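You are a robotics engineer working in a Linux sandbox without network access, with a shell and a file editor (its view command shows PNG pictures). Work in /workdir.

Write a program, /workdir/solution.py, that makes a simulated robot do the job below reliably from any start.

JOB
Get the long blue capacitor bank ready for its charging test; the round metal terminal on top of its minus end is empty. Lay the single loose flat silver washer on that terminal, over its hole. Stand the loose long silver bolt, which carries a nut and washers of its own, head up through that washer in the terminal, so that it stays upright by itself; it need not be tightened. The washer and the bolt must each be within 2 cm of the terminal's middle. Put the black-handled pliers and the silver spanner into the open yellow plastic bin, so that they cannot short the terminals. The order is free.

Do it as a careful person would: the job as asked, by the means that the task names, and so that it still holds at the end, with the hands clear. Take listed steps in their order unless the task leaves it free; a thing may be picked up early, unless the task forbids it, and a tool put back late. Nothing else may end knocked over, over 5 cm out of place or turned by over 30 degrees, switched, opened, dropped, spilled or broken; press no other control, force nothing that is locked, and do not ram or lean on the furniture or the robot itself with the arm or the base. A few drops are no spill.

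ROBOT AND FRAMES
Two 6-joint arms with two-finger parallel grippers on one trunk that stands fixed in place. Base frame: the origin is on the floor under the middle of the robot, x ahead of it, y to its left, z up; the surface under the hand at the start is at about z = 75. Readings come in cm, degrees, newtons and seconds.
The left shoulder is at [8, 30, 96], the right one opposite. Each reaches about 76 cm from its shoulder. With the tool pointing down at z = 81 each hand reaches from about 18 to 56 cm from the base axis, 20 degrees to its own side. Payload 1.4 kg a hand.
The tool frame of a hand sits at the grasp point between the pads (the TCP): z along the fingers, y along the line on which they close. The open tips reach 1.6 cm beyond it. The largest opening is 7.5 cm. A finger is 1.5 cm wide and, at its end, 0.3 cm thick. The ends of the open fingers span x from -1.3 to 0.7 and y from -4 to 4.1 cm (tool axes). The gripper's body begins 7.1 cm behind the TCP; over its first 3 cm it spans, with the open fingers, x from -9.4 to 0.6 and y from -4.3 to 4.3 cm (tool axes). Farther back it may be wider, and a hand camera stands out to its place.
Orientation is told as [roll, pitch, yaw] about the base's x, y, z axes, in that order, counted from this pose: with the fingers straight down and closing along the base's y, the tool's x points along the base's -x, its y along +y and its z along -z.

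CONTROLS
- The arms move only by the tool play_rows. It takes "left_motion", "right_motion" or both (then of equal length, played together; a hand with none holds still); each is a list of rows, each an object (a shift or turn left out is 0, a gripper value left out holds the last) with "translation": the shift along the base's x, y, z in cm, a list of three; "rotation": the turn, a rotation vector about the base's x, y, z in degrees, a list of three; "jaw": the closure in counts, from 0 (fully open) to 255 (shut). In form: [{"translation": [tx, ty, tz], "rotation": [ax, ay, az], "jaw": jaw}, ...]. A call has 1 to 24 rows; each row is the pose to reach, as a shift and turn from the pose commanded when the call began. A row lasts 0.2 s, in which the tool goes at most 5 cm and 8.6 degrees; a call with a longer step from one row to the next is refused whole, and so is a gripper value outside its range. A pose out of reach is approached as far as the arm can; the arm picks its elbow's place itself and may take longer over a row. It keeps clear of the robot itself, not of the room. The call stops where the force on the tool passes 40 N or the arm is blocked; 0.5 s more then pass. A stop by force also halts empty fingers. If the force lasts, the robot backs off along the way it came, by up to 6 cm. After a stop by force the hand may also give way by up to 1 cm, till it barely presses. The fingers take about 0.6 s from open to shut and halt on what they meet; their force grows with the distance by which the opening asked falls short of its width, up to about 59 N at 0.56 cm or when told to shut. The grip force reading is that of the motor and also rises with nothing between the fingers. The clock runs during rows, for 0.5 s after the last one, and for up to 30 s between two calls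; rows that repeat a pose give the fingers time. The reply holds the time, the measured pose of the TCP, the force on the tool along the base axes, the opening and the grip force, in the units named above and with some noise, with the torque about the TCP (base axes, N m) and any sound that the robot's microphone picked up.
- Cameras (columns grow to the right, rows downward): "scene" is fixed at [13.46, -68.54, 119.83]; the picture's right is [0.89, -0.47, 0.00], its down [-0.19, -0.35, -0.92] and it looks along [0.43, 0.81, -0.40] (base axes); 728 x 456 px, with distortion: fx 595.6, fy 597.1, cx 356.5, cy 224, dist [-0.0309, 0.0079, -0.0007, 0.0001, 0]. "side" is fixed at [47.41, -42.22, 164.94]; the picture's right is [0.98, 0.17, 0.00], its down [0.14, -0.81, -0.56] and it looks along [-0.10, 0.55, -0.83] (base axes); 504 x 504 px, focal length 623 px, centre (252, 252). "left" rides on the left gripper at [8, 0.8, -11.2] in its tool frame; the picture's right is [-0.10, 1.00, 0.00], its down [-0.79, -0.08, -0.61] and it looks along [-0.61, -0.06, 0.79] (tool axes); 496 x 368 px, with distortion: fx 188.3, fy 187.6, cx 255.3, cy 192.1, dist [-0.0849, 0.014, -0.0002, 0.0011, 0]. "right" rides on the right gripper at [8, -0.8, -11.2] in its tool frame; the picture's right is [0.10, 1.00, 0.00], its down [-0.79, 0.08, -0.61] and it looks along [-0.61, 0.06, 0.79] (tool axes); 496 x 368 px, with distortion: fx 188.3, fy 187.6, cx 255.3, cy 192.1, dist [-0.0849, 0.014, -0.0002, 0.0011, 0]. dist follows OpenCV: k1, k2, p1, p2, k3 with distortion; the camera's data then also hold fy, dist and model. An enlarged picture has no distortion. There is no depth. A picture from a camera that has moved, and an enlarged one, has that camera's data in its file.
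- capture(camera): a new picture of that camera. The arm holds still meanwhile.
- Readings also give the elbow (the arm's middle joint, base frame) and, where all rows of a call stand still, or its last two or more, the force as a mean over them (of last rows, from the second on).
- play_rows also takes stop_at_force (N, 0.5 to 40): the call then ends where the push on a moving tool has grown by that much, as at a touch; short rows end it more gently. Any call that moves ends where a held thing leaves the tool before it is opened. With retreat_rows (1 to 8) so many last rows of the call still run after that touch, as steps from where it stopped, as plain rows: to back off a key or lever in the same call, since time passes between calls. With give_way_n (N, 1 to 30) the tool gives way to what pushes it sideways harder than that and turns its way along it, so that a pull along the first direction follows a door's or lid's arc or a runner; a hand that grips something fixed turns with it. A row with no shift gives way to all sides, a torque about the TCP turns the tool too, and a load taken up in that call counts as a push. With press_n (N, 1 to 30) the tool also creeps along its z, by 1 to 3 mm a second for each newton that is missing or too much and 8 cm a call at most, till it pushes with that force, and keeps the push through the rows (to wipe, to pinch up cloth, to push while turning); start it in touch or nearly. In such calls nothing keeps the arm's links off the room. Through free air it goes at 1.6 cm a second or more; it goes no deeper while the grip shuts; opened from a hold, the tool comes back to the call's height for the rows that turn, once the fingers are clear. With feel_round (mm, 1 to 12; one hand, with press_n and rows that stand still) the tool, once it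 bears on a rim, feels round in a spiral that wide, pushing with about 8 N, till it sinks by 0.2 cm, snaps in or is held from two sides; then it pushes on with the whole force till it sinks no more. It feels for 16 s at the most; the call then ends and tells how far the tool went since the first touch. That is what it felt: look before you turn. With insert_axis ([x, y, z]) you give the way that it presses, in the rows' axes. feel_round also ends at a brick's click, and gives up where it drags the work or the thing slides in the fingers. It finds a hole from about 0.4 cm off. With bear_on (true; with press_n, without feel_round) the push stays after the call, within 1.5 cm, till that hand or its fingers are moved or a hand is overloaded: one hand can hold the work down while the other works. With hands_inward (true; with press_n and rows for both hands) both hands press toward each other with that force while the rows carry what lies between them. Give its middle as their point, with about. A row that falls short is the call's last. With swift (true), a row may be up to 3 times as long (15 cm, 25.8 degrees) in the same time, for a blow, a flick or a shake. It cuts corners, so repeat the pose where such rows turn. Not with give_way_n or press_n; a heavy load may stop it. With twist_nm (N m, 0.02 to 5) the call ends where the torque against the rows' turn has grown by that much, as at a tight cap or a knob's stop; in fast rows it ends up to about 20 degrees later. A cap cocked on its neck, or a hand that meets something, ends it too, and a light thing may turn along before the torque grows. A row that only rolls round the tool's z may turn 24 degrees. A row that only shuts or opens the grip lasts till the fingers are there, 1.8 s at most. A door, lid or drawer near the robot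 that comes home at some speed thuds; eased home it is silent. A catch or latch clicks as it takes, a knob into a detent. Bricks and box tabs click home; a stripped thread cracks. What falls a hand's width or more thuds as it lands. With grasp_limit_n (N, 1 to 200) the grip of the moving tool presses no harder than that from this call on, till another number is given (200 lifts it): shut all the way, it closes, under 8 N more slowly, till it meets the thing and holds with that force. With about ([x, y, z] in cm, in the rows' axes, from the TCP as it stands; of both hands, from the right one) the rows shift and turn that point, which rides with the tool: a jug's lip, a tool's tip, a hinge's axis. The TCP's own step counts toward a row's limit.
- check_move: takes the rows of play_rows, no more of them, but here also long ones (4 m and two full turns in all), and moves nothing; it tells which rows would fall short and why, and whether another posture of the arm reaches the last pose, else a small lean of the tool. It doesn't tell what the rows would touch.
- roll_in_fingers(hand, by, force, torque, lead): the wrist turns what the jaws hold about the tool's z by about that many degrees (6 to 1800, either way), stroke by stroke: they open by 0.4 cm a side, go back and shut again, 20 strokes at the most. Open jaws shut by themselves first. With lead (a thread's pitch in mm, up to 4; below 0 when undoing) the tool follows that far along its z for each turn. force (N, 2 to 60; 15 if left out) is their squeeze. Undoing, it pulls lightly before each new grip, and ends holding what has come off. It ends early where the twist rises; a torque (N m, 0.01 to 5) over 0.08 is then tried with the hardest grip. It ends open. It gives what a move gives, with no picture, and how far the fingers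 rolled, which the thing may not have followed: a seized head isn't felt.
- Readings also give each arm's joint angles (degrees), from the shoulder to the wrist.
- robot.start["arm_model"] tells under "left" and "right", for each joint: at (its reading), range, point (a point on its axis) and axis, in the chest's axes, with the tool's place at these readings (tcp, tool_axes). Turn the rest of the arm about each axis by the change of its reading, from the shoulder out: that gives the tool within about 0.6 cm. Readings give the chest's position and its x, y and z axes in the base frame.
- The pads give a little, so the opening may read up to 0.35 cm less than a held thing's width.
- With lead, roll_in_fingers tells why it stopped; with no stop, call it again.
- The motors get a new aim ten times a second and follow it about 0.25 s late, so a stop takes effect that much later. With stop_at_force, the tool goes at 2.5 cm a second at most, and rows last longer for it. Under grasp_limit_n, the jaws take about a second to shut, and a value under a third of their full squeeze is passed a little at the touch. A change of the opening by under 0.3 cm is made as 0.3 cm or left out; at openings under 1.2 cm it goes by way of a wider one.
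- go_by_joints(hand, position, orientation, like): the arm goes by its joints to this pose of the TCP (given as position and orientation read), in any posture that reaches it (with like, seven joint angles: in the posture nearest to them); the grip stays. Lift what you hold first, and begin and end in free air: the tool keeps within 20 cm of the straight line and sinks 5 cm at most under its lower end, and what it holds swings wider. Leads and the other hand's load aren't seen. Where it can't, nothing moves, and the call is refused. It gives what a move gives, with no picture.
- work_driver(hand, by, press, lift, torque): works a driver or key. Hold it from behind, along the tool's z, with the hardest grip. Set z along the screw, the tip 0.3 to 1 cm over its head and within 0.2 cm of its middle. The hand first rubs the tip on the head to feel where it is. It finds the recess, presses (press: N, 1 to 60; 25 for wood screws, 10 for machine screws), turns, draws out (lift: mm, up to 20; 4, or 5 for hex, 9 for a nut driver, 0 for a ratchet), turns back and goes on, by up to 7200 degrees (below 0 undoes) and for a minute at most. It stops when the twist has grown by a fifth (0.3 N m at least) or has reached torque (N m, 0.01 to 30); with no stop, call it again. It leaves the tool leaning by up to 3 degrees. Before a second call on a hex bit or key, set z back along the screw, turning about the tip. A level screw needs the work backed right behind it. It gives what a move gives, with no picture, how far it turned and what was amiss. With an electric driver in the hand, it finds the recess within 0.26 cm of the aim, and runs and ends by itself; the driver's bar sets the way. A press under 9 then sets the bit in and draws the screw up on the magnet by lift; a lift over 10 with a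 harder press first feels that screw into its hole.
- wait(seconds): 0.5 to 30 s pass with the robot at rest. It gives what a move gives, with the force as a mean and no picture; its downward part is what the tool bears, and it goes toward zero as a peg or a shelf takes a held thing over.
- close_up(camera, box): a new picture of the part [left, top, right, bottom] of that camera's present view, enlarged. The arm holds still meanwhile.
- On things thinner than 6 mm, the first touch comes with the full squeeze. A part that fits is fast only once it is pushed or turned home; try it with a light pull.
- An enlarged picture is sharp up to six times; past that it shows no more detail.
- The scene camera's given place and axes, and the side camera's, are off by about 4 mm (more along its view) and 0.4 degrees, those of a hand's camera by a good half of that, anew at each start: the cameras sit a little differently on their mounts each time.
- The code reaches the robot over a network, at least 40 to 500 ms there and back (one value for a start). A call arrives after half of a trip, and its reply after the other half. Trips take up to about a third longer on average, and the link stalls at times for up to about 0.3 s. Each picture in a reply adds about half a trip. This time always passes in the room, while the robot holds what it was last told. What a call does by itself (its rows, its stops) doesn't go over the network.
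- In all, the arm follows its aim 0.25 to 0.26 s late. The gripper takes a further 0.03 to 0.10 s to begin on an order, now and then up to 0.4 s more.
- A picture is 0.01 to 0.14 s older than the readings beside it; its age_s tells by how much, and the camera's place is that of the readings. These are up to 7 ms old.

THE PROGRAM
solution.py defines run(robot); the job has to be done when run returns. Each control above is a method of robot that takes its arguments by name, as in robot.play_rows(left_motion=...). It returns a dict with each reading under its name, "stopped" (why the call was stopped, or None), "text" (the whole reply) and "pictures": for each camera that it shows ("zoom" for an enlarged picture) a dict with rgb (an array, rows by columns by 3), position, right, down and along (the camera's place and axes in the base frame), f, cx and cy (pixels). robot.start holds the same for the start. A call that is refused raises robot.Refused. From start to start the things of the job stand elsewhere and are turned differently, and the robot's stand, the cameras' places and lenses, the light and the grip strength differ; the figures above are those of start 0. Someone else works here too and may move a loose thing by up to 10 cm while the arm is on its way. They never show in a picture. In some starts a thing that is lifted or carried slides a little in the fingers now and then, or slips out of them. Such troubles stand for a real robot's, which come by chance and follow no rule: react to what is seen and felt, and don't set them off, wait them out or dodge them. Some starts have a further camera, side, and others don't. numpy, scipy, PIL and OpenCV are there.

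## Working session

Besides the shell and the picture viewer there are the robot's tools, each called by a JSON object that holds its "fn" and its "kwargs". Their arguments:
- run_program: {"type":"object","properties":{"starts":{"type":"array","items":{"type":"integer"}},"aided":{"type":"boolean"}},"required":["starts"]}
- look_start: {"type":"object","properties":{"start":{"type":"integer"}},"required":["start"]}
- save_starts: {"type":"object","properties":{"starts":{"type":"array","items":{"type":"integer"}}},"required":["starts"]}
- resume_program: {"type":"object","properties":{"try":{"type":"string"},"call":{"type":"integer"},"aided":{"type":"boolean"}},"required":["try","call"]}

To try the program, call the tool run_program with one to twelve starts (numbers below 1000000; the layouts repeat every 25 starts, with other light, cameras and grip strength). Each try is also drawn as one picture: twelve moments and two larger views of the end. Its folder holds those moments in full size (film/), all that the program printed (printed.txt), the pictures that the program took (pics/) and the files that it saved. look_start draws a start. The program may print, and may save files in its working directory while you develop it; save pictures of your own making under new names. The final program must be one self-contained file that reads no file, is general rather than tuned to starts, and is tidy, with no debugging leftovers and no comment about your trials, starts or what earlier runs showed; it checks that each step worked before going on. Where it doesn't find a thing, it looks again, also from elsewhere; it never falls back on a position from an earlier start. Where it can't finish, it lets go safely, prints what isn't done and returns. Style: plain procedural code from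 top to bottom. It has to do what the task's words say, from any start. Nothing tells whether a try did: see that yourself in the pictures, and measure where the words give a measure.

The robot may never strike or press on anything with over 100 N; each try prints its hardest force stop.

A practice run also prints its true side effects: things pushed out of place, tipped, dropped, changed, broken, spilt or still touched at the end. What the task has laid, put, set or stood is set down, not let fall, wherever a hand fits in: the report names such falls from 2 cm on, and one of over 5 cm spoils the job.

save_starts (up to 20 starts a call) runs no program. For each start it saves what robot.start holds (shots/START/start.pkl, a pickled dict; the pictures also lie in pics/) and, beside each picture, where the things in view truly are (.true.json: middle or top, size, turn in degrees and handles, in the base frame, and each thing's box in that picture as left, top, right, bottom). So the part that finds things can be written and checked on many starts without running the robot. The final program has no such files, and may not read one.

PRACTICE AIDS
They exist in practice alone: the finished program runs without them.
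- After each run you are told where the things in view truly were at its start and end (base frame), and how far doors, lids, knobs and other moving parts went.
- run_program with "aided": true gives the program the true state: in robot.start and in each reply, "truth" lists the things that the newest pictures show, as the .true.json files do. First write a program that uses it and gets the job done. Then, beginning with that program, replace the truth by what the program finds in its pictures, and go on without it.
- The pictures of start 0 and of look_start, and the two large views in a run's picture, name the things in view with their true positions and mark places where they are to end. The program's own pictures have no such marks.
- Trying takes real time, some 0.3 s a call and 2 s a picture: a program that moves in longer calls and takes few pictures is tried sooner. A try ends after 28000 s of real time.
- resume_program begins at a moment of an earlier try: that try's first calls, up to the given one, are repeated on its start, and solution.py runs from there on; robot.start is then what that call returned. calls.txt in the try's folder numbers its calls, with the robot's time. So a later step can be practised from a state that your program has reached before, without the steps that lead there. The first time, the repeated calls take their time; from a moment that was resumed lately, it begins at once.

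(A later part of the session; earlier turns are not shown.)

```bash
cd /workdir; cat src/a_head.py src/b_arm.py
```

```text
"""Washer and bolt onto the bank's empty terminal; pliers and spanner into the bin.

Lengths are in cm and angles in degrees. A pose is a pair (position, rotation matrix), or a
pair of arrays of them. Poses are true ones, in the base frame, unless they are called "read".
"""
from contextlib import suppress
from types import SimpleNamespace

import cv2
import numpy as np
from scipy.optimize import least_squares
from scipy.spatial.transform import Rotation

UP = np.array([0.0, 0.0, 1.0])
TOOL_DOWN = np.diag([-1.0, 1.0, -1.0])
JOINTS = [0, 1, 3, 4, 5, 6]                                 # the third reading is a dummy
JOINT_LAG = np.array([0.17, 0.6, 0.35, 0.4, 0.3, 0.3])      # how far friction holds a joint back
JOINT_STIFFNESS = np.array([140, 140, 140, 17, 17, 17])     # N cm for each degree
FULL_OPENING = 7.5
TIP = np.array([0.48, 0.0, 1.6])                            # the fingertips' corner toward the camera, tool frame
BENCH = 75.0
CRUISE = 101.0                                              # at this height a hand and its load clear everything
WASHER_HEIGHT = 0.25
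TERMINAL = np.array([16.8, 0.0, 14.3])                      # from the middle of the bank's foot


class Failed(Exception):
    """A step could not be done."""


class NoWay(Failed):
    """No pose was found for something; nothing has moved."""


class Slipped(Failed):
    """A thing is not, or no longer, in the fingers."""


# ---------------------------------------------------------------- geometry

def turn(vector):
    return cv2.Rodrigues(np.radians(np.asarray(vector, float)))[0]


def turn_vector(rotation):
    return Rotation.from_matrix(rotation).as_rotvec(degrees=True)


def stacked(*parts):
    return np.stack(np.broadcast_arrays(*parts), axis=-1).astype(float)


def swung(yaw, pitch=0.0, roll=0.0):
    return Rotation.from_euler("ZYX", stacked(yaw, -pitch, roll), degrees=True).as_matrix()


def attitude(yaw, pitch=0.0, roll=0.0):
    """Tool rotation; with pitch the fingers lean from straight down toward the heading yaw."""
    return swung(yaw, pitch, roll) @ TOOL_DOWN


def heading(yaw):
    return np.array([np.cos(np.radians(yaw)), np.sin(np.radians(yaw)), 0.0])


def bearing(vector):
    return np.degrees(np.arctan2(vector[1], vector[0]))


def unit(vector):
    return vector / np.linalg.norm(vector, axis=-1, keepdims=True)


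def nearest_rotation(columns):
    u, _, v = np.linalg.svd(np.array(columns, float).T)
    return u @ v


def compose(outer, inner):
    return outer[0] + (outer[1] @ inner[0][..., None])[..., 0], outer[1] @ inner[1]


def invert(pose):
    back = pose[1].swapaxes(-1, -2)
    return -(back @ pose[0][..., None])[..., 0], back


def placed(pose, points):
    return pose[0][..., None, :] + np.asarray(points, float) @ pose[1].swapaxes(-1, -2)


def by_tip(point, rotation):
    """The tool pose that has the fingertips at a point."""
    return point - rotation @ TIP, rotation


def lifted(pose, rise):
    return pose[0] + rise * UP, pose[1]


def turned(pose, centre, angle):
    """The pose turned about the plumb line through a centre."""
    rotation = swung(angle)
    return centre + (pose[0] - centre) @ rotation.T, rotation @ pose[1]


def between(start, end, step, swing):
    """Poses from start (left out) to end on a straight line."""
    shift, vector = end[0] - start[0], turn_vector(end[1] @ start[1].T)
    count = int(max(np.linalg.norm(shift) / step, np.linalg.norm(vector) / swing)) + 1
    return [(start[0] + shift * k / count, turn(vector * k / count) @ start[1])
            for k in range(1, count + 1)]


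# ---------------------------------------------------------------- arms

def make_hand(robot, name):
    start = robot.start
    model = start["arm_model"][name]
    chest, axes = np.array(start["chest position"]), nearest_rotation(start["chest axes"])
    hand = SimpleNamespace(
        robot=robot, name=name, side=1 if name == "left" else -1, reading=start,
        home=np.array(model["at"])[JOINTS], limits=np.array(model["range"])[JOINTS],
        pivots=np.array(model["point"])[JOINTS] @ axes.T + chest,
        axes=unit(np.array(model["axis"])[JOINTS] @ axes.T),
        tcp=axes @ model["tcp"] + chest, tool=axes @ nearest_rotation(model["tool_axes"]),
        zeros=np.zeros(6), offsets=np.zeros(6), sag=np.zeros(6), base_shift=np.zeros(3),
        mount_shift=np.zeros(3), mount_turn=np.eye(3), load=None)
    wrist = hand.pivots[5] + hand.axes[5] * ((hand.pivots[4] - hand.pivots[5]) @ hand.axes[5])
    hand.wrist = hand.tool.T @ (wrist - hand.tcp)
    hand.links = np.linalg.norm(np.diff([*hand.pivots[1:4], wrist], axis=0), axis=1)
    hand.zeros = hand.home - inverse(hand, (hand.tcp, hand.tool))
    hand.limits[2, 0] = hand.zeros[2] + 12                  # short of a straight elbow
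    hand.aim = position, rotation = read_pose(hand)
    picture = start["pictures"][name]
    hand.lens = {key: picture[key] for key in ("f", "fy", "cx", "cy", "dist")}
    hand.frame = picture["rgb"].shape[1::-1]
    hand.camera = (rotation.T @ (picture["position"] - position), rotation.T @ picture_axes(picture))
    return hand


def read_pose(hand):
    angles = hand.reading[hand.name + "_orientation"]
    return (np.array(hand.reading[hand.name + "_position"], float),
            Rotation.from_euler("xyz", angles, degrees=True).as_matrix() @ TOOL_DOWN)


def read_joints(hand):
    return np.array(hand.reading[hand.name + "_joint angles"])[JOINTS]


def opening(hand):
    return hand.reading[hand.name + "_width"]


def forward(hand, joints):
    """Tool pose, and each joint's pivot and axis, at these joint angles."""
    rotation, shift, pivots, axes = np.eye(3), np.zeros(3), [], []
    for pivot, axis, angle in zip(hand.pivots, hand.axes, joints - hand.home):
        pivots.append(rotation @ pivot + shift)
        axes.append(rotation @ axis)
        rotation = rotation @ turn(axis * angle)
        shift = pivots[-1] - rotation @ pivot
    return rotation @ hand.tcp + shift, rotation @ hand.tool, np.array(pivots), np.array(axes)


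def inverse(hand, pose):
    """Joint angles for a pose, whatever their limits."""
    position, rotation = pose
    upper, fore, short = hand.links
    x, y, z = np.moveaxis(position + rotation @ hand.wrist - hand.pivots[0], -1, 0)
    swing = np.arctan2(y, x)
    outward, across = ((rotation[..., :2, :] * stacked(np.cos(angle), np.sin(angle))[..., None]).sum(-2)
                       for angle in (swing, swing + np.pi / 2))
    lean = np.arctan2(outward[..., 2], -rotation[..., 2, 2])
    shoulder = hand.pivots[1] - hand.pivots[0]
    out = np.hypot(x, y) - np.hypot(*shoulder[:2]) - short * np.sin(lean)
    up = z - shoulder[2] + short * np.cos(lean)
    bend = np.arccos(np.clip((out ** 2 + up ** 2 - upper ** 2 - fore ** 2) / (2 * upper * fore), -1, 1))
    lift = np.arctan2(out, up) - np.arctan2(fore * np.sin(bend), upper + fore * np.cos(bend))
    return hand.zeros + np.degrees(stacked(
        -hand.side * swing, lift, bend, -lean - lift - bend,
        hand.side * np.arcsin(across[..., 2]), -hand.side * np.arctan2(across[..., 0], across[..., 1])))


def pose_error(hand, joints):
    """Shift and turn from the read pose of the tool to its true pose at these joint readings."""
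    position, rotation, pivots, axes = forward(hand, joints)
    hand_weight = position + rotation @ [-4.4, 0, -14]
    load = np.cross(hand_weight - pivots, axes)[:, 2] / 40
    true_position, true_rotation = forward(hand, joints + hand.offsets + hand.sag * load)[:2]
    return true_position + hand.base_shift - position, true_rotation @ rotation.T


def to_true(hand, pose, joints):
    shift, rotation = pose_error(hand, joints)
    return pose[0] + shift, rotation @ pose[1]


def rough_joints(hand, pose):
    """The joint readings, within a degree, at which the tool truly has a pose."""
    return inverse(hand, (pose[0] - hand.base_shift, pose[1])) - hand.offsets


def to_read(hand, pose):
    """The read pose at which the tool truly has this pose."""
    joints = rough_joints(hand, pose)
    for _ in range(2):
        shift, rotation = pose_error(hand, joints)
        read = (pose[0] - shift, rotation.T @ pose[1])
        joints = inverse(hand, read)
    return read


def reach_margin(hand, pose):
    """Degrees left to the nearest joint limit at a pose; negative where it is out of reach.

    The last degrees of a straightening elbow add little reach, so they count for less.
    """
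    joints = rough_joints(hand, pose)
    return np.minimum((joints - hand.limits[:, 0]) / [1, 1, 3, 1, 1, 1], hand.limits[:, 1] - joints).min(-1)


def raised(hand, pose, rise):
    """The pose higher up, leaned away from the shoulder as far as wrist and elbow need it there."""
    position = pose[0] + rise * UP
    across = unit(np.cross(position - hand.pivots[0], UP))
    lean = np.zeros_like(across[..., :1])
    for step in (16, 16, 8, 4, 2, 1, 0.5, 0):
        rotation = Rotation.from_rotvec(across * (lean + step), degrees=True).as_matrix() @ pose[1]
        joints = rough_joints(hand, (position, rotation))
        short = (joints[..., 3:4] > hand.limits[3, 1] - 5) | (joints[..., 2:3] < hand.limits[2, 0] + 8)
        lean += step * short
    return position, rotation


def tool_pose(hand):
    return to_true(hand, read_pose(hand), read_joints(hand))


def aimed_pose(hand):
    return to_true(hand, hand.aim, inverse(hand, hand.aim))


def play(hand, poses, jaw=None, **options):
    """Sends read poses as rows."""
    for first in range(0, len(poses), 24):
        rows = [{"translation": (position - hand.aim[0]).tolist(),
                 "rotation": turn_vector(rotation @ hand.aim[1].T).tolist(),
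                 **({} if jaw is None else {"jaw": jaw})}
                for position, rotation in poses[first:first + 24]]
        try:
            hand.reading = hand.robot.play_rows(**{hand.name + "_motion": rows}, **options)
        except hand.robot.Refused as reason:
            raise Failed(f"a move of the {hand.name} arm was refused: {reason}")
        if hand.reading["stopped"] or "out of reach" in hand.reading["text"]:
            hand.aim = read_pose(hand)
            trouble = Slipped if hand.load and opening(hand) < hand.load.width[0] else Failed
            raise trouble(f"the {hand.name} arm stopped: {hand.reading['stopped'] or 'out of reach'}")
        hand.aim = poses[first + len(rows) - 1]


def move(hand, *waypoints, step=3.0):
    """Goes on straight lines through true poses. In slow moves each joint is led by as much as it lags."""
    poses = [hand.aim]
    for waypoint in waypoints:
        if reach_margin(hand, waypoint) < -1:
            raise NoWay(f"a pose is out of the {hand.name} arm's reach")
        poses += between(poses[-1], to_read(hand, waypoint), step, min(7.0, 4 * step))
    rows = poses[1:]
    if step <= 1:
        joints = np.array([inverse(hand, pose) for pose in poses])
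        leads = JOINT_LAG * np.clip(np.diff(joints, axis=0) / (0.07 * step), -1, 1)
        rows = [forward(hand, angles)[:2] for angles in joints[1:] + leads]
        rows += rows[-1:]
    play(hand, rows + poses[-1:])


def climb(hand, pose, height):
    """Poses from this one straight up to a height."""
    rise = max(height - pose[0][2], 0)
    return [pose] + [raised(hand, pose, part) for part in np.linspace(0, rise, int(np.ceil(rise / 2.5)) + 1)[1:]]


def travel(hand, goal, height=CRUISE, step=3.0):
    """Goes up to a height, across by the joints, and down to the goal."""
    up, down = climb(hand, aimed_pose(hand), height), climb(hand, goal, height)[::-1]
    across = [forward(hand, joints)[:2] for joints in np.linspace(inverse(hand, up[-1]), inverse(hand, down[0]), 6)]
    across = [raised(hand, pose, max(height - pose[0][2], 0)) for pose in across[1:-1]]
    move(hand, *up[1:], *across, *down, step=step)


def come_to_rest(hand):
    for _ in range(8):
        before = read_pose(hand)[0]
        hand.reading = hand.robot.wait(seconds=0.5)
        if np.linalg.norm(read_pose(hand)[0] - before) < 0.04:
            return


def settle(hand, pose, point=TIP, tolerance=(0.06, 0.12), tries=6):
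    """Goes to a pose and nudges the joints past their friction till a point of the tool is in its place.

    The tolerances are sideways and in height. Returns what is left of the way.
    """
    move(hand, pose, step=1.0)
    read, push, before = hand.aim, JOINT_LAG, None
    goal = inverse(hand, read)
    for attempt in range(tries + 1):
        position, rotation = read_pose(hand)
        left = read[0] + read[1] @ point - position - rotation @ point
        if attempt == tries or (np.hypot(*left[:2]) < tolerance[0] and abs(left[2]) < tolerance[1]):
            return left
        behind = goal - inverse(hand, (position, rotation))
        if attempt:
            stuck = (behind * before > 0) & (np.abs(behind) > 0.08)
            push = np.clip(push * np.where(stuck, 1.2, 0.85), 0.6 * JOINT_LAG, 2 * JOINT_LAG)
        before = behind
        beyond = forward(hand, goal + np.sign(behind) * push * (np.abs(behind) > 0.08))[:2]
        play(hand, between(read, beyond, 1.0, 3.0) + [beyond, read])


def bear_down(hand, force):
    """Leans the fingertips on what they touch. The joints are bent so that nothing pushes sideways."""
    joints = inverse(hand, hand.aim)
    position, rotation, pivots, axes = forward(hand, joints)
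    levers = np.cross(position + rotation @ TIP - pivots, axes)[:, 2]
    play(hand, between(hand.aim, forward(hand, joints + force * levers / JOINT_STIFFNESS)[:2], 0.5, 1.0))


def set_jaw(hand, width, force=200):
    """Opens or shuts the fingers to a width, pressing no harder than the force."""
    jaw = int(round(255 * (1 - width / FULL_OPENING)))
    play(hand, [hand.aim] * 4, jaw=jaw, grasp_limit_n=force)
    return opening(hand)
```

```bash
cd /workdir; cat src/j_steps.py src/z_run.py
```

```text
# ---------------------------------------------------------------- taking and letting go

def check_grip(hand, thing):
    """Makes sure that a thing is in the fingers, and measures how it sits there."""
    come_to_rest(hand)
    if not thing.width[0] < opening(hand) < thing.width[1]:
        raise Slipped(f"the {thing.name} missed the fingers or slipped out")
    tool = tool_pose(hand)
    thing.values = pose_values(compose(tool, invert(thing.grip)), thing.values[6])
    view = look(hand, middle_of(thing, thing.values), 1.2 * thing.radius)
    fits = [fit_outline([view], thing.outline, thing.values, spread(thing, slack * thing.radius, tilt))
            for slack, tilt in ((0.06, 0.04), (0.15, 0.12))]
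    values, share = fits[int(fits[1][1] > fits[0][1] + 0.04)]
    if share < 0.65 * thing.clear:
        raise Slipped(f"the {thing.name} shifted in the fingers")
    thing.values, thing.grip = values, compose(invert(values_pose(values)), tool)


def grasp(hand, room, thing):
    """Shuts the fingers on a thing that has been found. Flat things are taken with the tips pressed on the bench."""
    thing.grip, skew = plan_grip(hand, room, thing)
    set_jaw(hand, thing.opening)
    travel(hand, raised(hand, compose(values_pose(thing.values), thing.grip), 5))
    for slack, rise, tries in ((0.4, 1.8, 2), (0.15, 0, 6), (0.1, 0, 6)):
        follow(hand, thing, slack)
        pose = compose(values_pose(thing.values), thing.grip)
        settle(hand, lifted(pose, rise), tries=tries, tolerance=thing.tolerance)
    pressed = thing.flat and thing.values[2] < BENCH + 3
    if thing.flat:
        pose = lifted(pose, -thing.height - thing.grip_height - 0.1)
        move(hand, pose, step=0.15)
    set_jaw(hand, thing.width[1] + 0.2, 5)
    if pressed:
        bear_down(hand, 7)
    set_jaw(hand, 0, 5)
    set_jaw(hand, 0, thing.force)
    thing.taken_at, thing.taken_from = pose, thing.values.copy()
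    thing.values[5] += 0.7 * skew
    thing.grip = compose(invert(values_pose(thing.values)), tool_pose(hand))
    check_grip(hand, thing)


def lift(hand, thing):
    hand.load = thing
    move(hand, *climb(hand, thing.taken_at, thing.taken_at[0][2] + 3)[1:], step=0.7)
    check_grip(hand, thing)


def carry(hand, pose):
    """Takes a load to a pose, no higher than it must go to pass over the bank."""
    travel(hand, pose, BENCH + TERMINAL[2] + 5.5 + hand.load.height + hand.load.grip_height, step=2.5)


def hover(hand, room, thing, rise):
    """Holds a thing above its target, and a little beyond it, so that the camera sees both."""
    position, rotation = plan_rest(hand, room, thing)
    beyond = 1.5 * heading(bearing(-rotation[:, 0]))
    carry(hand, raised(hand, (position + beyond, rotation), rise))
    check_grip(hand, thing)


def let_go(hand):
    """Opens the fingers a little and takes the hand straight up."""
    set_jaw(hand, min(opening(hand) + 1.6, FULL_OPENING))
    hand.load = None
    pose = tool_pose(hand)
    path = climb(hand, pose, max(CRUISE, pose[0][2] + 3))
    move(hand, *path[1:3], step=1.0)
    move(hand, *path[3:])


def put_back(hand, thing):
    """Sets the held thing down as it was found, however it now sits in the fingers."""
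    place = values_pose(thing.taken_from)
    if np.linalg.norm(tool_pose(hand)[0] - thing.taken_at[0]) > 5:
        carry(hand, raised(hand, compose(place, thing.grip), 3))
    for rise in (1.0, 0.0, -0.35):
        with suppress(Slipped):
            check_grip(hand, thing)
        settle(hand, lifted(compose(place, thing.grip), rise), invert(thing.grip)[0], tries=2)
    thing.values = thing.taken_from


def withdraw(hand):
    """After a failure: puts back what the hand still holds, and gets the hand out of the way."""
    thing = hand.load
    if thing and opening(hand) > 0.4:
        with suppress(Failed):
            put_back(hand, thing)
    elif thing:
        below = compose(tool_pose(hand), invert(thing.grip))[0][:2]
        thing.values = np.r_[below, BENCH + thing.height, 0, 0, thing.values[5:]]
    for action in (let_go, park):
        with suppress(Failed):
            action(hand)


# ---------------------------------------------------------------- the steps of the job

def in_bin(room, tool):
    x, y, z = placed(invert(values_pose(room.bin.values)), [middle_of(tool, tool.values)])[0]
    return abs(x) < 8 and abs(y) < 6.5 and z < 5


def stow(hand, room, tool):
    find(hand, room, tool)
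    if in_bin(room, tool):
        return
    grasp(hand, room, tool)
    lift(hand, tool)
    room.clear_spot.values = np.r_[middle_of(tool, tool.taken_from)[:2], BENCH, 0, 0, 0, 0]
    hover(hand, room, tool, 15)
    follow(hand, room.bin, 0.4)
    pose = plan_rest(hand, room, tool)
    path = climb(hand, pose, pose[0][2] + 14)[::-1]
    settle(hand, path[0], tolerance=(0.25, 0.5), tries=2)
    move(hand, *path[1:], lifted(pose, -0.3), step=1.0)
    tool.values = pose_values(compose(tool_pose(hand), invert(tool.grip)), tool.values[6])
    tool.values[2:5] = room.bin.values[2] + room.bin.floor + tool.height, 0, 0
    let_go(hand)
    travel(hand, vantage(hand, room, outline_ends(tool, tool.values)))
    follow(hand, tool, 0.5, 0.6)
    if not in_bin(room, tool):
        raise Failed(f"the {tool.name} is not in the bin")


def off_terminal(room, thing):
    """How far a thing's foot is from the mouth of the terminal's hole: sideways and upward."""
    offset = thing.values[:3] - thing.height * UP - room.terminal.values[:3]
    return np.hypot(*offset[:2]), offset[2]


def lower_onto_terminal(hand, thing, pose, gap, press):
    """Sets the held thing down from a gap above. Gives what was left of the way sideways."""
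    left = settle(hand, lifted(pose, gap), invert(thing.grip)[0])
    move(hand, lifted(pose, -press), step=0.2)
    return left * [1, 1, 0]


def well_between_pads(washer):
    x, _, z = invert(washer.grip)[0] - TIP
    return -0.7 < x < 0.2 and z < -0.02


def lay_washer(hand, room, washer):
    find(hand, room, washer)
    with suppress(Failed):
        if off_terminal(room, washer)[0] < 0.7 and np.linalg.norm(find_hole(hand, room)) < 0.2:
            return
    for _ in range(3):
        grasp(hand, room, washer)
        if well_between_pads(washer):
            break
    lift(hand, washer)
    hover(hand, room, washer, 2.4)
    follow(hand, room.terminal, 0.4)
    pose, above, way, left = plan_rest(hand, room, washer), aimed_pose(hand), 0, 0
    for _ in range(4):
        pose = pose[0] + way - left, pose[1]
        left = lower_onto_terminal(hand, washer, pose, 0.6, 0.3)
        washer.values[:3] = compose(tool_pose(hand), invert(washer.grip))[0]
        way = find_hole(hand, room)
        if np.linalg.norm(way) < 0.1:
            break
    hand.load = None
    set_jaw(hand, washer.opening + 0.6)
    move(hand, lifted(pose, 1.5), above, step=0.7)
    if np.linalg.norm(find_hole(hand, room)) > 0.3:
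        raise Failed("the washer is not over the hole")


def stroke(hand, bolt, pose, centre):
    """Presses lightly on the held bolt and turns it clockwise."""
    pressed = [lifted(turned(pose, centre, -angle), -0.5) for angle in range(0, bolt.stroke + 1, 15)]
    move(hand, *pressed, turned(pose, centre, -bolt.stroke), step=2.0)


def thread_holds(hand, bolt):
    """Turns the held bolt where it stands. A light pull then tells whether its thread has caught."""
    hand.load = None
    stroke(hand, bolt, tool_pose(hand), bolt.values[:3])
    before = tool_pose(hand)
    move(hand, raised(hand, before, 1.8), step=1.1)
    if tool_pose(hand)[0][2] - before[0][2] > 0.5:
        hand.load = bolt
        return False
    move(hand, before, step=1.1)
    check_grip(hand, bolt)
    return True


def start_thread(hand, room, bolt, aside):
    """Sets the held bolt through the washer, with its aim put aside by so much, and tells whether it has caught."""
    hover(hand, room, bolt, 2.4)
    if np.linalg.norm(find_hole(hand, room)) > 0.35:
        raise Failed("the washer has moved off the hole")
    position, rotation = plan_rest(hand, room, bolt)
    lower_onto_terminal(hand, bolt, (position + rotation[:, :2] @ aside, rotation), WASHER_HEIGHT + 0.3, 0.1)
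    check_grip(hand, bolt)
    return off_terminal(room, bolt)[0] < 0.45 and np.hypot(*bolt.values[3:5]) < 0.08 and thread_holds(hand, bolt)


def screw_in(hand, bolt):
    """Turns the bolt on by a turn and a half, stroke by stroke."""
    centre = bolt.values[:3]
    pose = turned(tool_pose(hand), centre, bolt.stroke)
    while bolt.turned < 540:
        set_jaw(hand, bolt.opening)
        move(hand, *(turned(pose, centre, -angle) for angle in range(bolt.stroke - 15, -1, -15)), step=2.0)
        settle(hand, pose, tolerance=(0.12, 0.15), tries=3)
        if set_jaw(hand, 0, 25) < bolt.width[0]:
            raise Failed("the bolt's head is not in the fingers")
        stroke(hand, bolt, pose, centre)
        bolt.turned += bolt.stroke


def take_fallen_bolt(hand, room, fallen):
    """Takes it for the best move that there is room for: to stand it, to lay it pointing ahead, or to turn it nearer to that."""
    for fallen.grips, fallen.rests in fallen.moves:
        with suppress(NoWay):
            grasp(hand, room, fallen)
            return
    raise NoWay("there is no room to take the fallen bolt")


def raise_bolt(hand, room):
    """Brings the fallen bolt to the spot that the tools have left clear, upright if it can."""
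    held = fallen = room.fallen_bolt
    if room.clear_spot.values is None:
        raise Failed("no clear spot is known for the fallen bolt")
    take_fallen_bolt(hand, room, fallen)
    lift(hand, fallen)
    pose = plan_rest(hand, room, fallen)
    if fallen.rests is fallen.moves[0][1]:
        held = hand.load = room.bolt
        held.grip, held.values, fallen.values = compose(invert(LYING), fallen.grip), np.zeros(7), None
    held.taken_from = pose_values(compose(pose, invert(held.grip)), 0)
    held.taken_from[2] = BENCH + held.height
    carry(hand, raised(hand, pose, 3))
    held.taken_at = pose
    put_back(hand, held)
    let_go(hand)


def stand_bolt(hand, room, bolt):
    for _ in range(5):
        if find(hand, room, bolt, room.fallen_bolt) is bolt:
            break
        raise_bolt(hand, room)
    else:
        raise Failed("the bolt does not stay upright on the bench")
    if bolt.taken_from is not None and off_terminal(room, bolt)[0] > 1:
        lay_washer(hand, room, room.washer)
        find(hand, room, bolt)
    grasp(hand, room, bolt)
    if off_terminal(room, bolt)[0] > 1 or not thread_holds(hand, bolt):
        lift(hand, bolt)
        bolt.turned = 0
        asides = [(0, 0), (0, 0), (0.2, 0), (-0.2, 0), (0, 0.2), (0, -0.2)]
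        if not any(start_thread(hand, room, bolt, aside) for aside in asides):
            raise Failed("the bolt's thread does not catch")
    screw_in(hand, bolt)
    let_go(hand)
    follow(hand, bolt, 0.3)
    sideways, upward = off_terminal(room, bolt)
    if sideways > 1.2 or upward > 0.8 or np.hypot(*bolt.values[3:5]) > 0.1:
        raise Failed("the bolt does not stand in the terminal")


def persist(step, thing, hands, room):
    """Tries a step till it has worked, with the hand nearer to the target. If that finds no way, the other takes over."""
    handovers = 0
    for _ in range(8):
        try:
            if not room.views:
                map_room(hands, room)
            nearer_first = sorted(hands, key=lambda hand: np.linalg.norm(hand.pivots[0] - thing.target.values[:3]))
            hand = nearer_first[handovers % 2]
            step(hand, room, thing)
            park(hand)
            return True
        except Failed as trouble:
            print(f"Setback with the {thing.name}: {trouble}.")
            for hand in hands:
                withdraw(hand)
            handovers += isinstance(trouble, NoWay)
            if handovers == 4:
                break
            if not isinstance(trouble, Slipped):
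                room.views = []
    return False


def run(robot):
    hands, room = [make_hand(robot, name) for name in ("left", "right")], make_room()
    undone = []
    for tool in (room.spanner, room.pliers):
        if not persist(stow, tool, hands, room):
            undone.append(f"the {tool.name} into the bin")
    if not persist(lay_washer, room.washer, hands, room):
        undone += ["the washer onto the terminal", "the bolt into the terminal"]
    elif not persist(stand_bolt, room.bolt, hands, room):
        undone.append("the bolt into the terminal")
    print(f"Not done: {', '.join(undone)}." if undone else "The job is done.")
```

```bash
cd /workdir; cat src/c_cam.py src/d_fit.py src/e_things.py
```

```text
# ---------------------------------------------------------------- cameras

def picture_axes(picture):
    return nearest_rotation([picture["right"], picture["down"], picture["along"]])


def make_view(picture):
    return SimpleNamespace(
        rgb=picture["rgb"], position=np.array(picture["position"], float), axes=picture_axes(picture),
        focal=np.array([picture["f"], picture.get("fy", picture["f"])]),
        centre=np.array([picture["cx"], picture["cy"]]) - 0.5, dist=np.array(picture.get("dist", np.zeros(5))),
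        hand=None)


def camera_pose(hand, tool):
    mount = TIP + hand.mount_turn @ (hand.camera[0] + hand.mount_shift - TIP)
    return tool[0] + tool[1] @ mount, tool[1] @ hand.mount_turn @ hand.camera[1]


def place_view(view):
    """Gives a hand camera's view the true poses of the tool and of the camera."""
    view.tool = to_true(view.hand, view.read, view.joints)
    view.position, view.axes = camera_pose(view.hand, view.tool)


def hand_view(hand, picture):
    view = make_view(picture)
    rotation = view.axes @ hand.camera[1].T
    view.hand, view.joints, view.opening = hand, read_joints(hand), opening(hand)
    view.read = (view.position - rotation @ hand.camera[0], rotation)
    place_view(view)
    return view


def look(hand, target=None, radius=0.0):
    """A picture from the hand's camera: the whole view, or enlarged to a radius round a target."""
    come_to_rest(hand)
    if target is None:
        return hand_view(hand, hand.robot.capture(camera=hand.name)["pictures"][hand.name])
    position, axes = camera_pose(hand, tool_pose(hand))
    whole = SimpleNamespace(
        position=position, axes=axes, focal=np.array([hand.lens["f"], hand.lens["fy"]]),
        centre=np.array([hand.lens["cx"], hand.lens["cy"]]), dist=np.array(hand.lens["dist"]))
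    frame = np.array(hand.frame, float)
    height = hand.lens["f"] * radius / np.linalg.norm(target - whole.position)
    half = frame / frame[1] * np.clip(height, frame[1] / 12, frame[1] / 2.05)
    middle = np.clip(project(whole, target), half, frame - half)
    box = [int(round(edge)) for edge in (*(middle - half), *(middle + half))]
    return hand_view(hand, hand.robot.close_up(camera=hand.name, box=box)["pictures"]["zoom"])


def project(view, points):
    """Pixels of points; those behind the camera or far outside its view land far off the picture."""
    local = (points - view.position) @ view.axes
    plane = local[..., :2] / np.maximum(local[..., 2:], 1e-3)
    if view.dist.any():
        k1, k2, p1, p2 = view.dist[:4]
        plane = np.clip(plane, -3, 3)
        x, y = plane[..., 0], plane[..., 1]
        r2 = x * x + y * y
        gain = 1 + k1 * r2 + k2 * r2 * r2
        plane = np.stack([x * gain + 2 * p1 * x * y + p2 * (r2 + 2 * x * x),
                          y * gain + 2 * p2 * x * y + p1 * (r2 + 2 * y * y)], axis=-1)
    return np.clip(plane * view.focal + view.centre, -9999, 9999)


def sight_lines(view, pixels):
    """Directions of pixels in the camera's own axes, scaled to a depth of one."""
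    plane = (np.asarray(pixels, float).reshape(-1, 1, 2) - view.centre) / view.focal
    plane = cv2.undistortPointsIter(plane, np.eye(3), view.dist, None, None, (3, 30, 1e-9))
    return np.c_[plane.reshape(-1, 2), np.ones(len(plane))]


def at_height(view, pixels, height):
    lines = sight_lines(view, pixels) @ view.axes.T
    return view.position + lines * (height - view.position[2]) / lines[:, 2:]


# ---------------------------------------------------------------- calibration

# Finger sections in the tool frame: z, x of the edge away from the camera, thickness.
FINGER = np.array([[1.6, -0.62, 0.3], [0.2, -1.8, 0.55], [-1.8, -3.6, 1.2], [-3.7, -5.8, 1.9], [-5.5, -9.2, 2.6]])


def own_hand_mask(view):
    """255 where a hand camera sees the room, 0 where it sees its own gripper."""
    mask = np.full(view.rgb.shape[:2], 255, np.uint8)
    if view.hand is None:
        return mask
    parts = [[(x, y, z) for x in (-9.4, 0.6) for y in (-6.0, 6.0) for z in (-6.3, -10.5)],
             [(x, y, z) for x in (-7.5, -1.0) for y in (-3.5, 3.5) for z in (-10.0, -17.0)]]
    for side in (-1, 1):
        corners = [[(x, side * (view.opening / 2 + y), z) for x in (back, TIP[0] + 0.04) for y in (-0.04, thick + 0.05)]
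                   for z, back, thick in FINGER + [0.04, 0, 0]]
        parts += [upper + lower for upper, lower in zip(corners, corners[1:])]
    for part in parts:
        pixels = project(view, view.tool[0] + np.array(part) @ view.tool[1].T)
        cv2.fillConvexPoly(mask, cv2.convexHull(np.int32(pixels)), 0)
    return cv2.erode(mask, np.ones((5, 5), np.uint8))


def feature_matches(views):
    """Rows of: both views' numbers, both sight lines, and the match's uncertainty in pixels."""
    sift, features, rows = cv2.SIFT_create(contrastThreshold=0.02, enable_precise_upscale=True), [], []
    for view in views:
        grey = (255 * (cv2.cvtColor(view.rgb, cv2.COLOR_RGB2GRAY) / 255) ** 0.6).astype(np.uint8)
        points, words = sift.detectAndCompute(grey, own_hand_mask(view))
        features.append((sight_lines(view, [point.pt for point in points]),
                         np.sqrt(words / words.sum(1, keepdims=True)), np.array([point.size for point in points])))
    for i, (lines_i, words_i, sizes_i) in enumerate(features):
        for j, (lines_j, words_j, sizes_j) in enumerate(features[:i]):
            likeness = words_i @ words_j.T
            best, ranked = likeness.argmax(1), np.sort(likeness, axis=1)
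            clear = 1 - ranked[:, -1] < 0.5 * (1 - ranked[:, -2])
            a = np.flatnonzero(clear & (likeness.argmax(0)[best] == np.arange(len(best))))
            if len(a) >= 12:
                b = best[a]
                rows.append(np.c_[[i] * len(a), [j] * len(a), lines_i[a], lines_j[b],
                                  0.3 + 0.025 * (sizes_i[a] + sizes_j[b])])
    return np.vstack(rows) if rows else np.zeros((0, 9))


def calibrate(hands, views):
    """Finds the joint offsets, sag and camera mounts with which the views' sight lines meet."""
    matches = feature_matches(views)
    first, second = matches[:, 0].astype(int), matches[:, 1].astype(int)

    def apply(values):
        for hand, own in zip(hands, values.reshape(len(hands), -1)):
            hand.offsets = own[:6] * [0.5, 0.7, 0.8, 3, 3, 3]
            hand.sag = np.r_[0, [0.42, 0.78, 2.3, 1.6] + own[6:10] * [0.15, 0.3, 0.5, 0.4], 0]
            hand.mount_turn = turn(0.2 * own[10:13])
            hand.base_shift = np.zeros(3)
            hand.base_shift = 0.25 * own[13:16] - pose_error(hand, hand.home)[0]
        for view in views:
            place_view(view)

    def misses(values):
        apply(values)
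        positions, axes = np.array([view.position for view in views]), np.array([view.axes for view in views])
        a = np.einsum("nij,nj->ni", axes[first], matches[:, 2:5])
        b = np.einsum("nij,nj->ni", axes[second], matches[:, 5:8])
        base = positions[second] - positions[first]
        across_a, across_b = np.cross(base, a), np.cross(base, b)
        spread = np.sqrt((across_a ** 2).sum(1) + (across_b ** 2).sum(1))
        return (across_a * b).sum(1) / spread * views[0].focal[0] / matches[:, 8]

    def residuals(values, scale):
        miss = misses(values)
        return np.r_[np.sign(miss) * scale * np.sqrt(np.log1p((miss / scale) ** 2)) / 2, values]

    values = np.zeros(16 * len(hands))
    for scale, tolerance in ((10, 1e-2), (3, 1e-3), (1, 1e-5)):
        values = least_squares(residuals, values, args=(scale,), ftol=tolerance).x
    met = np.abs(misses(values)) < 1.5
    owner = np.array([hands.index(view.hand) for view in views])
    return [int((met & (owner[first] == k) & (owner[second] == k)).sum()) for k in range(len(hands))]


# Survey poses of the left hand (x, y, z, yaw, pitch, roll); the right hand's are mirrored.
SURVEY = [(30, 30, 100, 0, 0, 0), (30, 19, 100, -10, 0, 0), (27, 7, 100, -25, 3, 0), (32, 12, 100, -55, 8, 0),
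          (37, 19, 101, -30, 14, 10), (44, 18, 99, -15, 36, 0), (43, 7, 102, -15, 26, -8), (37, 9, 100, 18, 15, 0),
          (32, 14, 100, 45, 8, 0), (26, 22, 98, 12, 14, 0)]


def survey(hand, rise):
    """Pictures of the bench from many sides. On the way, measures where the camera sits on the hand."""
    side, views, tips = hand.side, [], []
    for number, (x, y, z, yaw, pitch, roll) in enumerate(SURVEY):
        pose = np.array([x, side * y, z], float), attitude(side * yaw, pitch, side * roll)
        move(hand, raised(hand, pose, rise), step=4.0)
        views.append(look(hand))
        if number in (2, 5, 6):
            tips.append(look(hand, views[-1].tool[0], 4.0))
    shift, share = fit_outline(tips, fingertip_outline, np.zeros(3), [0.25] * 3, lambda view: np.ones(view.rgb.shape[:2]))
    if share < 0.4:
        raise Failed(f"the {hand.name} camera does not show the fingertips")
    hand.mount_shift = hand.mount_shift + shift
    park(hand)
    return views


def park(hand):
    travel(hand, (np.array([28.0, hand.side * 32, CRUISE]), attitude(0, 10)), step=4.0)
    set_jaw(hand, FULL_OPENING)


# ---------------------------------------------------------------- outlines

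def edge_field(rgb, blur=1.2):
    """For each pixel, how clear an edge is there, as a vector at twice the angle of its normal."""
    shade = cv2.GaussianBlur(np.sqrt(rgb.astype(np.float32) + 4), (0, 0), blur)
    dx, dy = cv2.Sobel(shade, cv2.CV_32F, 1, 0), cv2.Sobel(shade, cv2.CV_32F, 0, 1)
    field = np.dstack([(dx * dx - dy * dy).sum(2), 2 * (dx * dy).sum(2)])
    strength = np.sqrt(np.linalg.norm(field, axis=2)) + 1e-4
    ridge = cv2.morphologyEx(strength, cv2.MORPH_TOPHAT, np.ones((9, 9), np.uint8)) + 1e-4
    peak = cv2.dilate(ridge, np.ones((5, 5), np.uint8))
    grain = max(np.percentile(strength, 40), 0.15)
    return field * ((ridge / strength) ** 2 / (peak * np.hypot(peak, 8 * grain)))[..., None]


def strokes(*lines):
    """The short strokes, as pairs of points, that make up some lines of points."""
    return np.concatenate([np.stack([line[:-1], line[1:]], axis=1) for line in lines])


def polyline(corners, counts):
    corners = np.array(corners, float)
    return np.vstack([np.linspace(a, b, count, endpoint=False)
                      for a, b, count in zip(corners, corners[1:], np.resize(counts, len(corners) - 1))] + [corners[-1:]])


def arc(view, centre, axis, radius, start=-180, end=180):
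    """Part of a circle; its angles count from the side that faces the camera."""
    across = unit(np.cross(axis, view.position - centre))
    angles = np.radians(np.linspace(start, end, (end - start) // 8 + 1))[:, None]
    return centre + radius * (np.cos(angles) * np.cross(across, axis) + np.sin(angles) * across)


def flanks(view, start, end, radius, count):
    """The two lines that bound a rod in a view."""
    across = radius * unit(np.cross(end - start, view.position - start))
    return [np.linspace(start, end, count) + side * across for side in (-1, 1)]


def outline_pixels(view, outline):
    """Middles of an outline's strokes in a view, and their normals in the form of an edge field.

    Strokes that look very short there count for less.
    """
    ends = project(view, outline)
    x, y = (ends[:, 1] - ends[:, 0] + 1e-6).T
    weights = np.minimum(np.hypot(x, y), 8)
    return ends.mean(1), np.c_[y * y - x * x, -2 * x * y] * (weights / weights.mean() / (x * x + y * y))[:, None]


def sample(field, pixels):
    return cv2.remap(field, np.float32(pixels), None, cv2.INTER_LINEAR)


def fit_outline(views, outline, start, spread, window=own_hand_mask):
    """Searches round the start for the values with which outline(values, view) lies on the views' edges.

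    Only edges inside window(view) count. Returns the values, and the share of the outline there that finds an edge.
    """
    random = np.random.default_rng(0)
    masks = [np.float32(window(view) > 0) for view in views]
    fields = [edge_field(view.rgb) * mask[..., None] for view, mask in zip(views, masks)]
    start, steps = np.array(start, float), np.diag(np.array(spread, float))
    crowd, leader = random.normal(size=(12000, len(start))), np.zeros(len(start))
    for blur in (3.0, 2.5, 2.0, 1.5, 1.0, 0.7, 0.4, 0.2):
        scores, stiffness = -0.001 * (crowd ** 2).sum(1), 4 * np.eye(len(start))
        for view, field in zip(views, fields):
            values = start + leader @ steps
            pixels, normals = outline_pixels(view, outline(values, view))
            slopes = np.array([project(view, outline(values + step / 10, view)).mean(1) - pixels for step in steps]) * 10
            soft = cv2.GaussianBlur(field, (0, 0), blur) * np.hypot(1, blur / 1.2) if blur > 0.8 else field
            found = sample(soft, pixels + np.tensordot(crowd - leader, slopes, 1))
            scores += found.reshape(len(crowd), -1) @ normals.ravel() / len(pixels) / len(views)
            angles = np.arctan2(normals[:, 1], normals[:, 0]) / 2
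            across = slopes[..., 0] * np.cos(angles) + slopes[..., 1] * np.sin(angles)
            stiffness += across @ across.T / len(pixels) / len(views) / blur ** 2
        best = crowd[np.argsort(-scores)[:30]]
        leader = best[0]
        crowd = np.repeat(best, 80, axis=0)
        crowd += random.multivariate_normal(0 * leader, np.linalg.inv(stiffness), len(crowd))
        crowd[::80] = best
    values, found, seen = start + np.median(best, axis=0) @ steps, 0, 0
    for view, field, mask in zip(views, fields, masks):
        pixels, normals = outline_pixels(view, outline(values, view))
        found += (sample(field, pixels[None])[0] * normals).sum()
        seen += max(sample(mask, pixels[None])[0] @ np.hypot(*normals.T), len(pixels) / 3)
    return values, found / seen


# ---------------------------------------------------------------- things

def fingertip_outline(shift, view):
    lines = [polyline([(0.47, 0.31, 1.45), (0.48, 0.53, 0.2)], 16), polyline([(0.48, 0.12, 1.6), (0.48, 0.23, 1.6)], 6),
             polyline([(0.2, 0.01, 1.58), (-0.62, 0.01, 1.6), (-1.38, 0.0, 0.7)], 8)]
    lines = [(line + [0, view.opening / 2, 0]) * [1, side, 1] for line in lines for side in (-1, 1)]
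    return view.tool[0] + (strokes(*lines) - shift) @ view.tool[1].T


# A thing's place is given by seven values: its origin, the two slopes of its upright axis, its heading
# and its state: by how much the pliers' handles are pressed together, or 1 for a spanner on its back.

def values_pose(values):
    axis = unit(np.r_[values[3:5], 1.0])
    ahead = unit(np.cross(heading(values[5] + 90), axis))
    return values[:3], np.c_[ahead, np.cross(axis, ahead), axis]


def pose_values(pose, state):
    position, rotation = pose
    return np.r_[position, rotation[:2, 2] / rotation[2, 2], bearing(rotation[:, 0]), state]


def mirrored(*lines):
    return [line * [1, side, 1] for line in lines for side in (-1, 1)]


def washer_outline(values, view):
    """The origin is the middle of its top face."""
    top, axis = values[:3], values_pose(values)[1][:, 2]
    rounded, low = top - 0.025 * axis, top - WASHER_HEIGHT * axis
    return strokes(arc(view, top, axis, 1.174, 88, 272), arc(view, rounded, axis, 1.171, -72, 72),
                   arc(view, low, axis, 1.187, -88, 88), arc(view, top, axis, 0.613, -88, 88),
                   arc(view, rounded, axis, 0.626, 112, 248), arc(view, low, axis, 0.616, 132, 228))


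def terminal_outline(values, view):
    """The origin is the mouth of its hole."""
    top, axis = values[:3], values_pose(values)[1][:, 2]
    return strokes(arc(view, top, axis, 1.033, -96, 96), arc(view, top, axis, 1.04, 96, 264),
                   arc(view, top - 0.062 * axis, axis, 1.101, -96, 96),
                   arc(view, top, axis, 0.41, -88, 88), arc(view, top, axis, 0.4, 92, 268))


def hole_outline(mouth, view):
    return strokes(arc(view, mouth, UP, 0.4))


def washer_window(top, view):
    """Where a view shows what lies under the hole of a level washer."""
    masks = [cv2.fillConvexPoly(np.zeros(view.rgb.shape[:2], np.uint8), np.int32(project(view, rim).round()), 1)
             for rim in (arc(view, top - depth * UP, UP, 0.56) for depth in (0, WASHER_HEIGHT))]
    return masks[0] & masks[1]


def bolt_outline(values, view):
    """The origin is its tip. The outline has its big washer, its shank, its flange and its head."""
    tip, axis = values[:3], values_pose(values)[1][:, 2]
    return strokes(arc(view, tip + 0.92 * axis, axis, 1.36, -136, 136), arc(view, tip + 0.66 * axis, axis, 1.36, -48, 48),
                   *flanks(view, tip + 2.4 * axis, tip + 4.8 * axis, 0.38, 12),
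                   arc(view, tip + 6.16 * axis, axis, 0.88, -96, 96), arc(view, tip + 6.7 * axis, axis, 0.66, 120, 240))


# The bolt's own frame in that of the fallen bolt, which rests on its big washer and its flange.
LYING = np.array([3.44, 0.0, 0.31]), turn([0, -95.2, 0])


def fallen_bolt_outline(values, view):
    """The origin is midway between its big washer and its flange; it heads toward its tip."""
    tip, rotation = compose(values_pose(values), LYING)
    axis = rotation[:, 2]
    rods = [(0.05, 0.55, 0.38, 4), (1.3, 1.85, 0.7, 4), (2.1, 5.8, 0.38, 22), (6.3, 6.75, 0.68, 4)]
    discs = [(0.66, 1.36, 160), (0.92, 1.36, 104), (6.1, 0.88, 96), (6.75, 0.66, 88)]
    return strokes(*(line for start, end, *size in rods for line in flanks(view, tip + start * axis, tip + end * axis, *size)),
                   *(arc(view, tip + along * axis, axis, radius, -angle, angle) for along, radius, angle in discs))


def ring(x, z, radius, start=-180, end=180):
    return np.array([[x, 0, z] + radius * heading(angle) for angle in range(start, end + 1, 15)])


PLIERS_HALF = strokes(
    polyline([(4.85, -0.5, 0.22), (4.2, -0.82, 0.22), (3.2, -1.12, 0.23), (1.75, -1.26, 0.38), (0.6, -1.23, 0.44)], 4),
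    polyline([(-0.7, 1.2, 0.25), (-1.8, 1.12, 0.35), (-2.85, 1.51, 0.07), (-3.7, 1.9, 0.03), (-5.7, 2.61, 0.08),
              (-7.7, 3.08, 0.08), (-9.2, 3.2, 0), (-10.7, 3.13, -0.08), (-11.37, 2.73, -0.2), (-11.47, 2.12, -0.1),
              (-10.7, 1.82, -0.13), (-9.2, 1.96, 0), (-7.7, 1.85, 0.09), (-5.7, 1.39, 0), (-3.7, 0.78, -0.15),
              (-3.05, 0.6, 0), (-1.25, 0.29, 0.2)], 4), ring(0, 0.5, 1.15, 90, 180), ring(0, 0.5, 0.5, 0, 180))
SPANNER_LINES = strokes(
    *mirrored(polyline([(-6.2, 0.66, 0), (-4.5, 0.58, 0), (0, 0.6, 0), (3, 0.68, 0), (4.7, 0.72, 0), (6, 0.89, 0)], 6)),
    ring(-7.55, 0.37, 1.02), ring(-7.55, 0.37, 0.72), ring(7.42, 0.1, 1.45, 75, 300) + [0, 0.18, 0],
    polyline([(8.3, 1.12, 0.1), (6.98, 0.8, 0.1), (6.85, 0, 0.1), (7.3, -0.56, 0.1), (8.65, -0.18, 0.1)], [5, 3, 3, 5]))
BIN_LINES = strokes(*mirrored(
    polyline([(11.5, 0, 6.9), (11.5, 6, 6.9), (11.5, 6, 12.5), (11.5, 7.2, 12.5), (-11.5, 7.2, 12.5), (-11.5, 0, 12.5)],
             [8, 8, 2, 24, 8]),
    polyline([(11.2, 0, 0), (11.2, 6.9, 0), (-11.2, 6.9, 0), (-11.2, 0, 0)], [4, 12, 4])))


def pliers_outline(values, view):
    """The origin is their pivot; they head toward their jaws."""
    return placed(values_pose(values), np.concatenate(mirrored(PLIERS_HALF @ turn([0, 0, values[6] / 2]).T)))


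def spanner_outline(values, view):
    """The origin is the middle of its shank; it heads toward its open end."""
    face = 1 - 2 * values[6]
    return placed(values_pose(values), SPANNER_LINES * [1, face, face])


def bin_outline(values, view):
    """The origin is the middle of its foot; it heads toward its low front."""
    return placed(values_pose(values), BIN_LINES)
```

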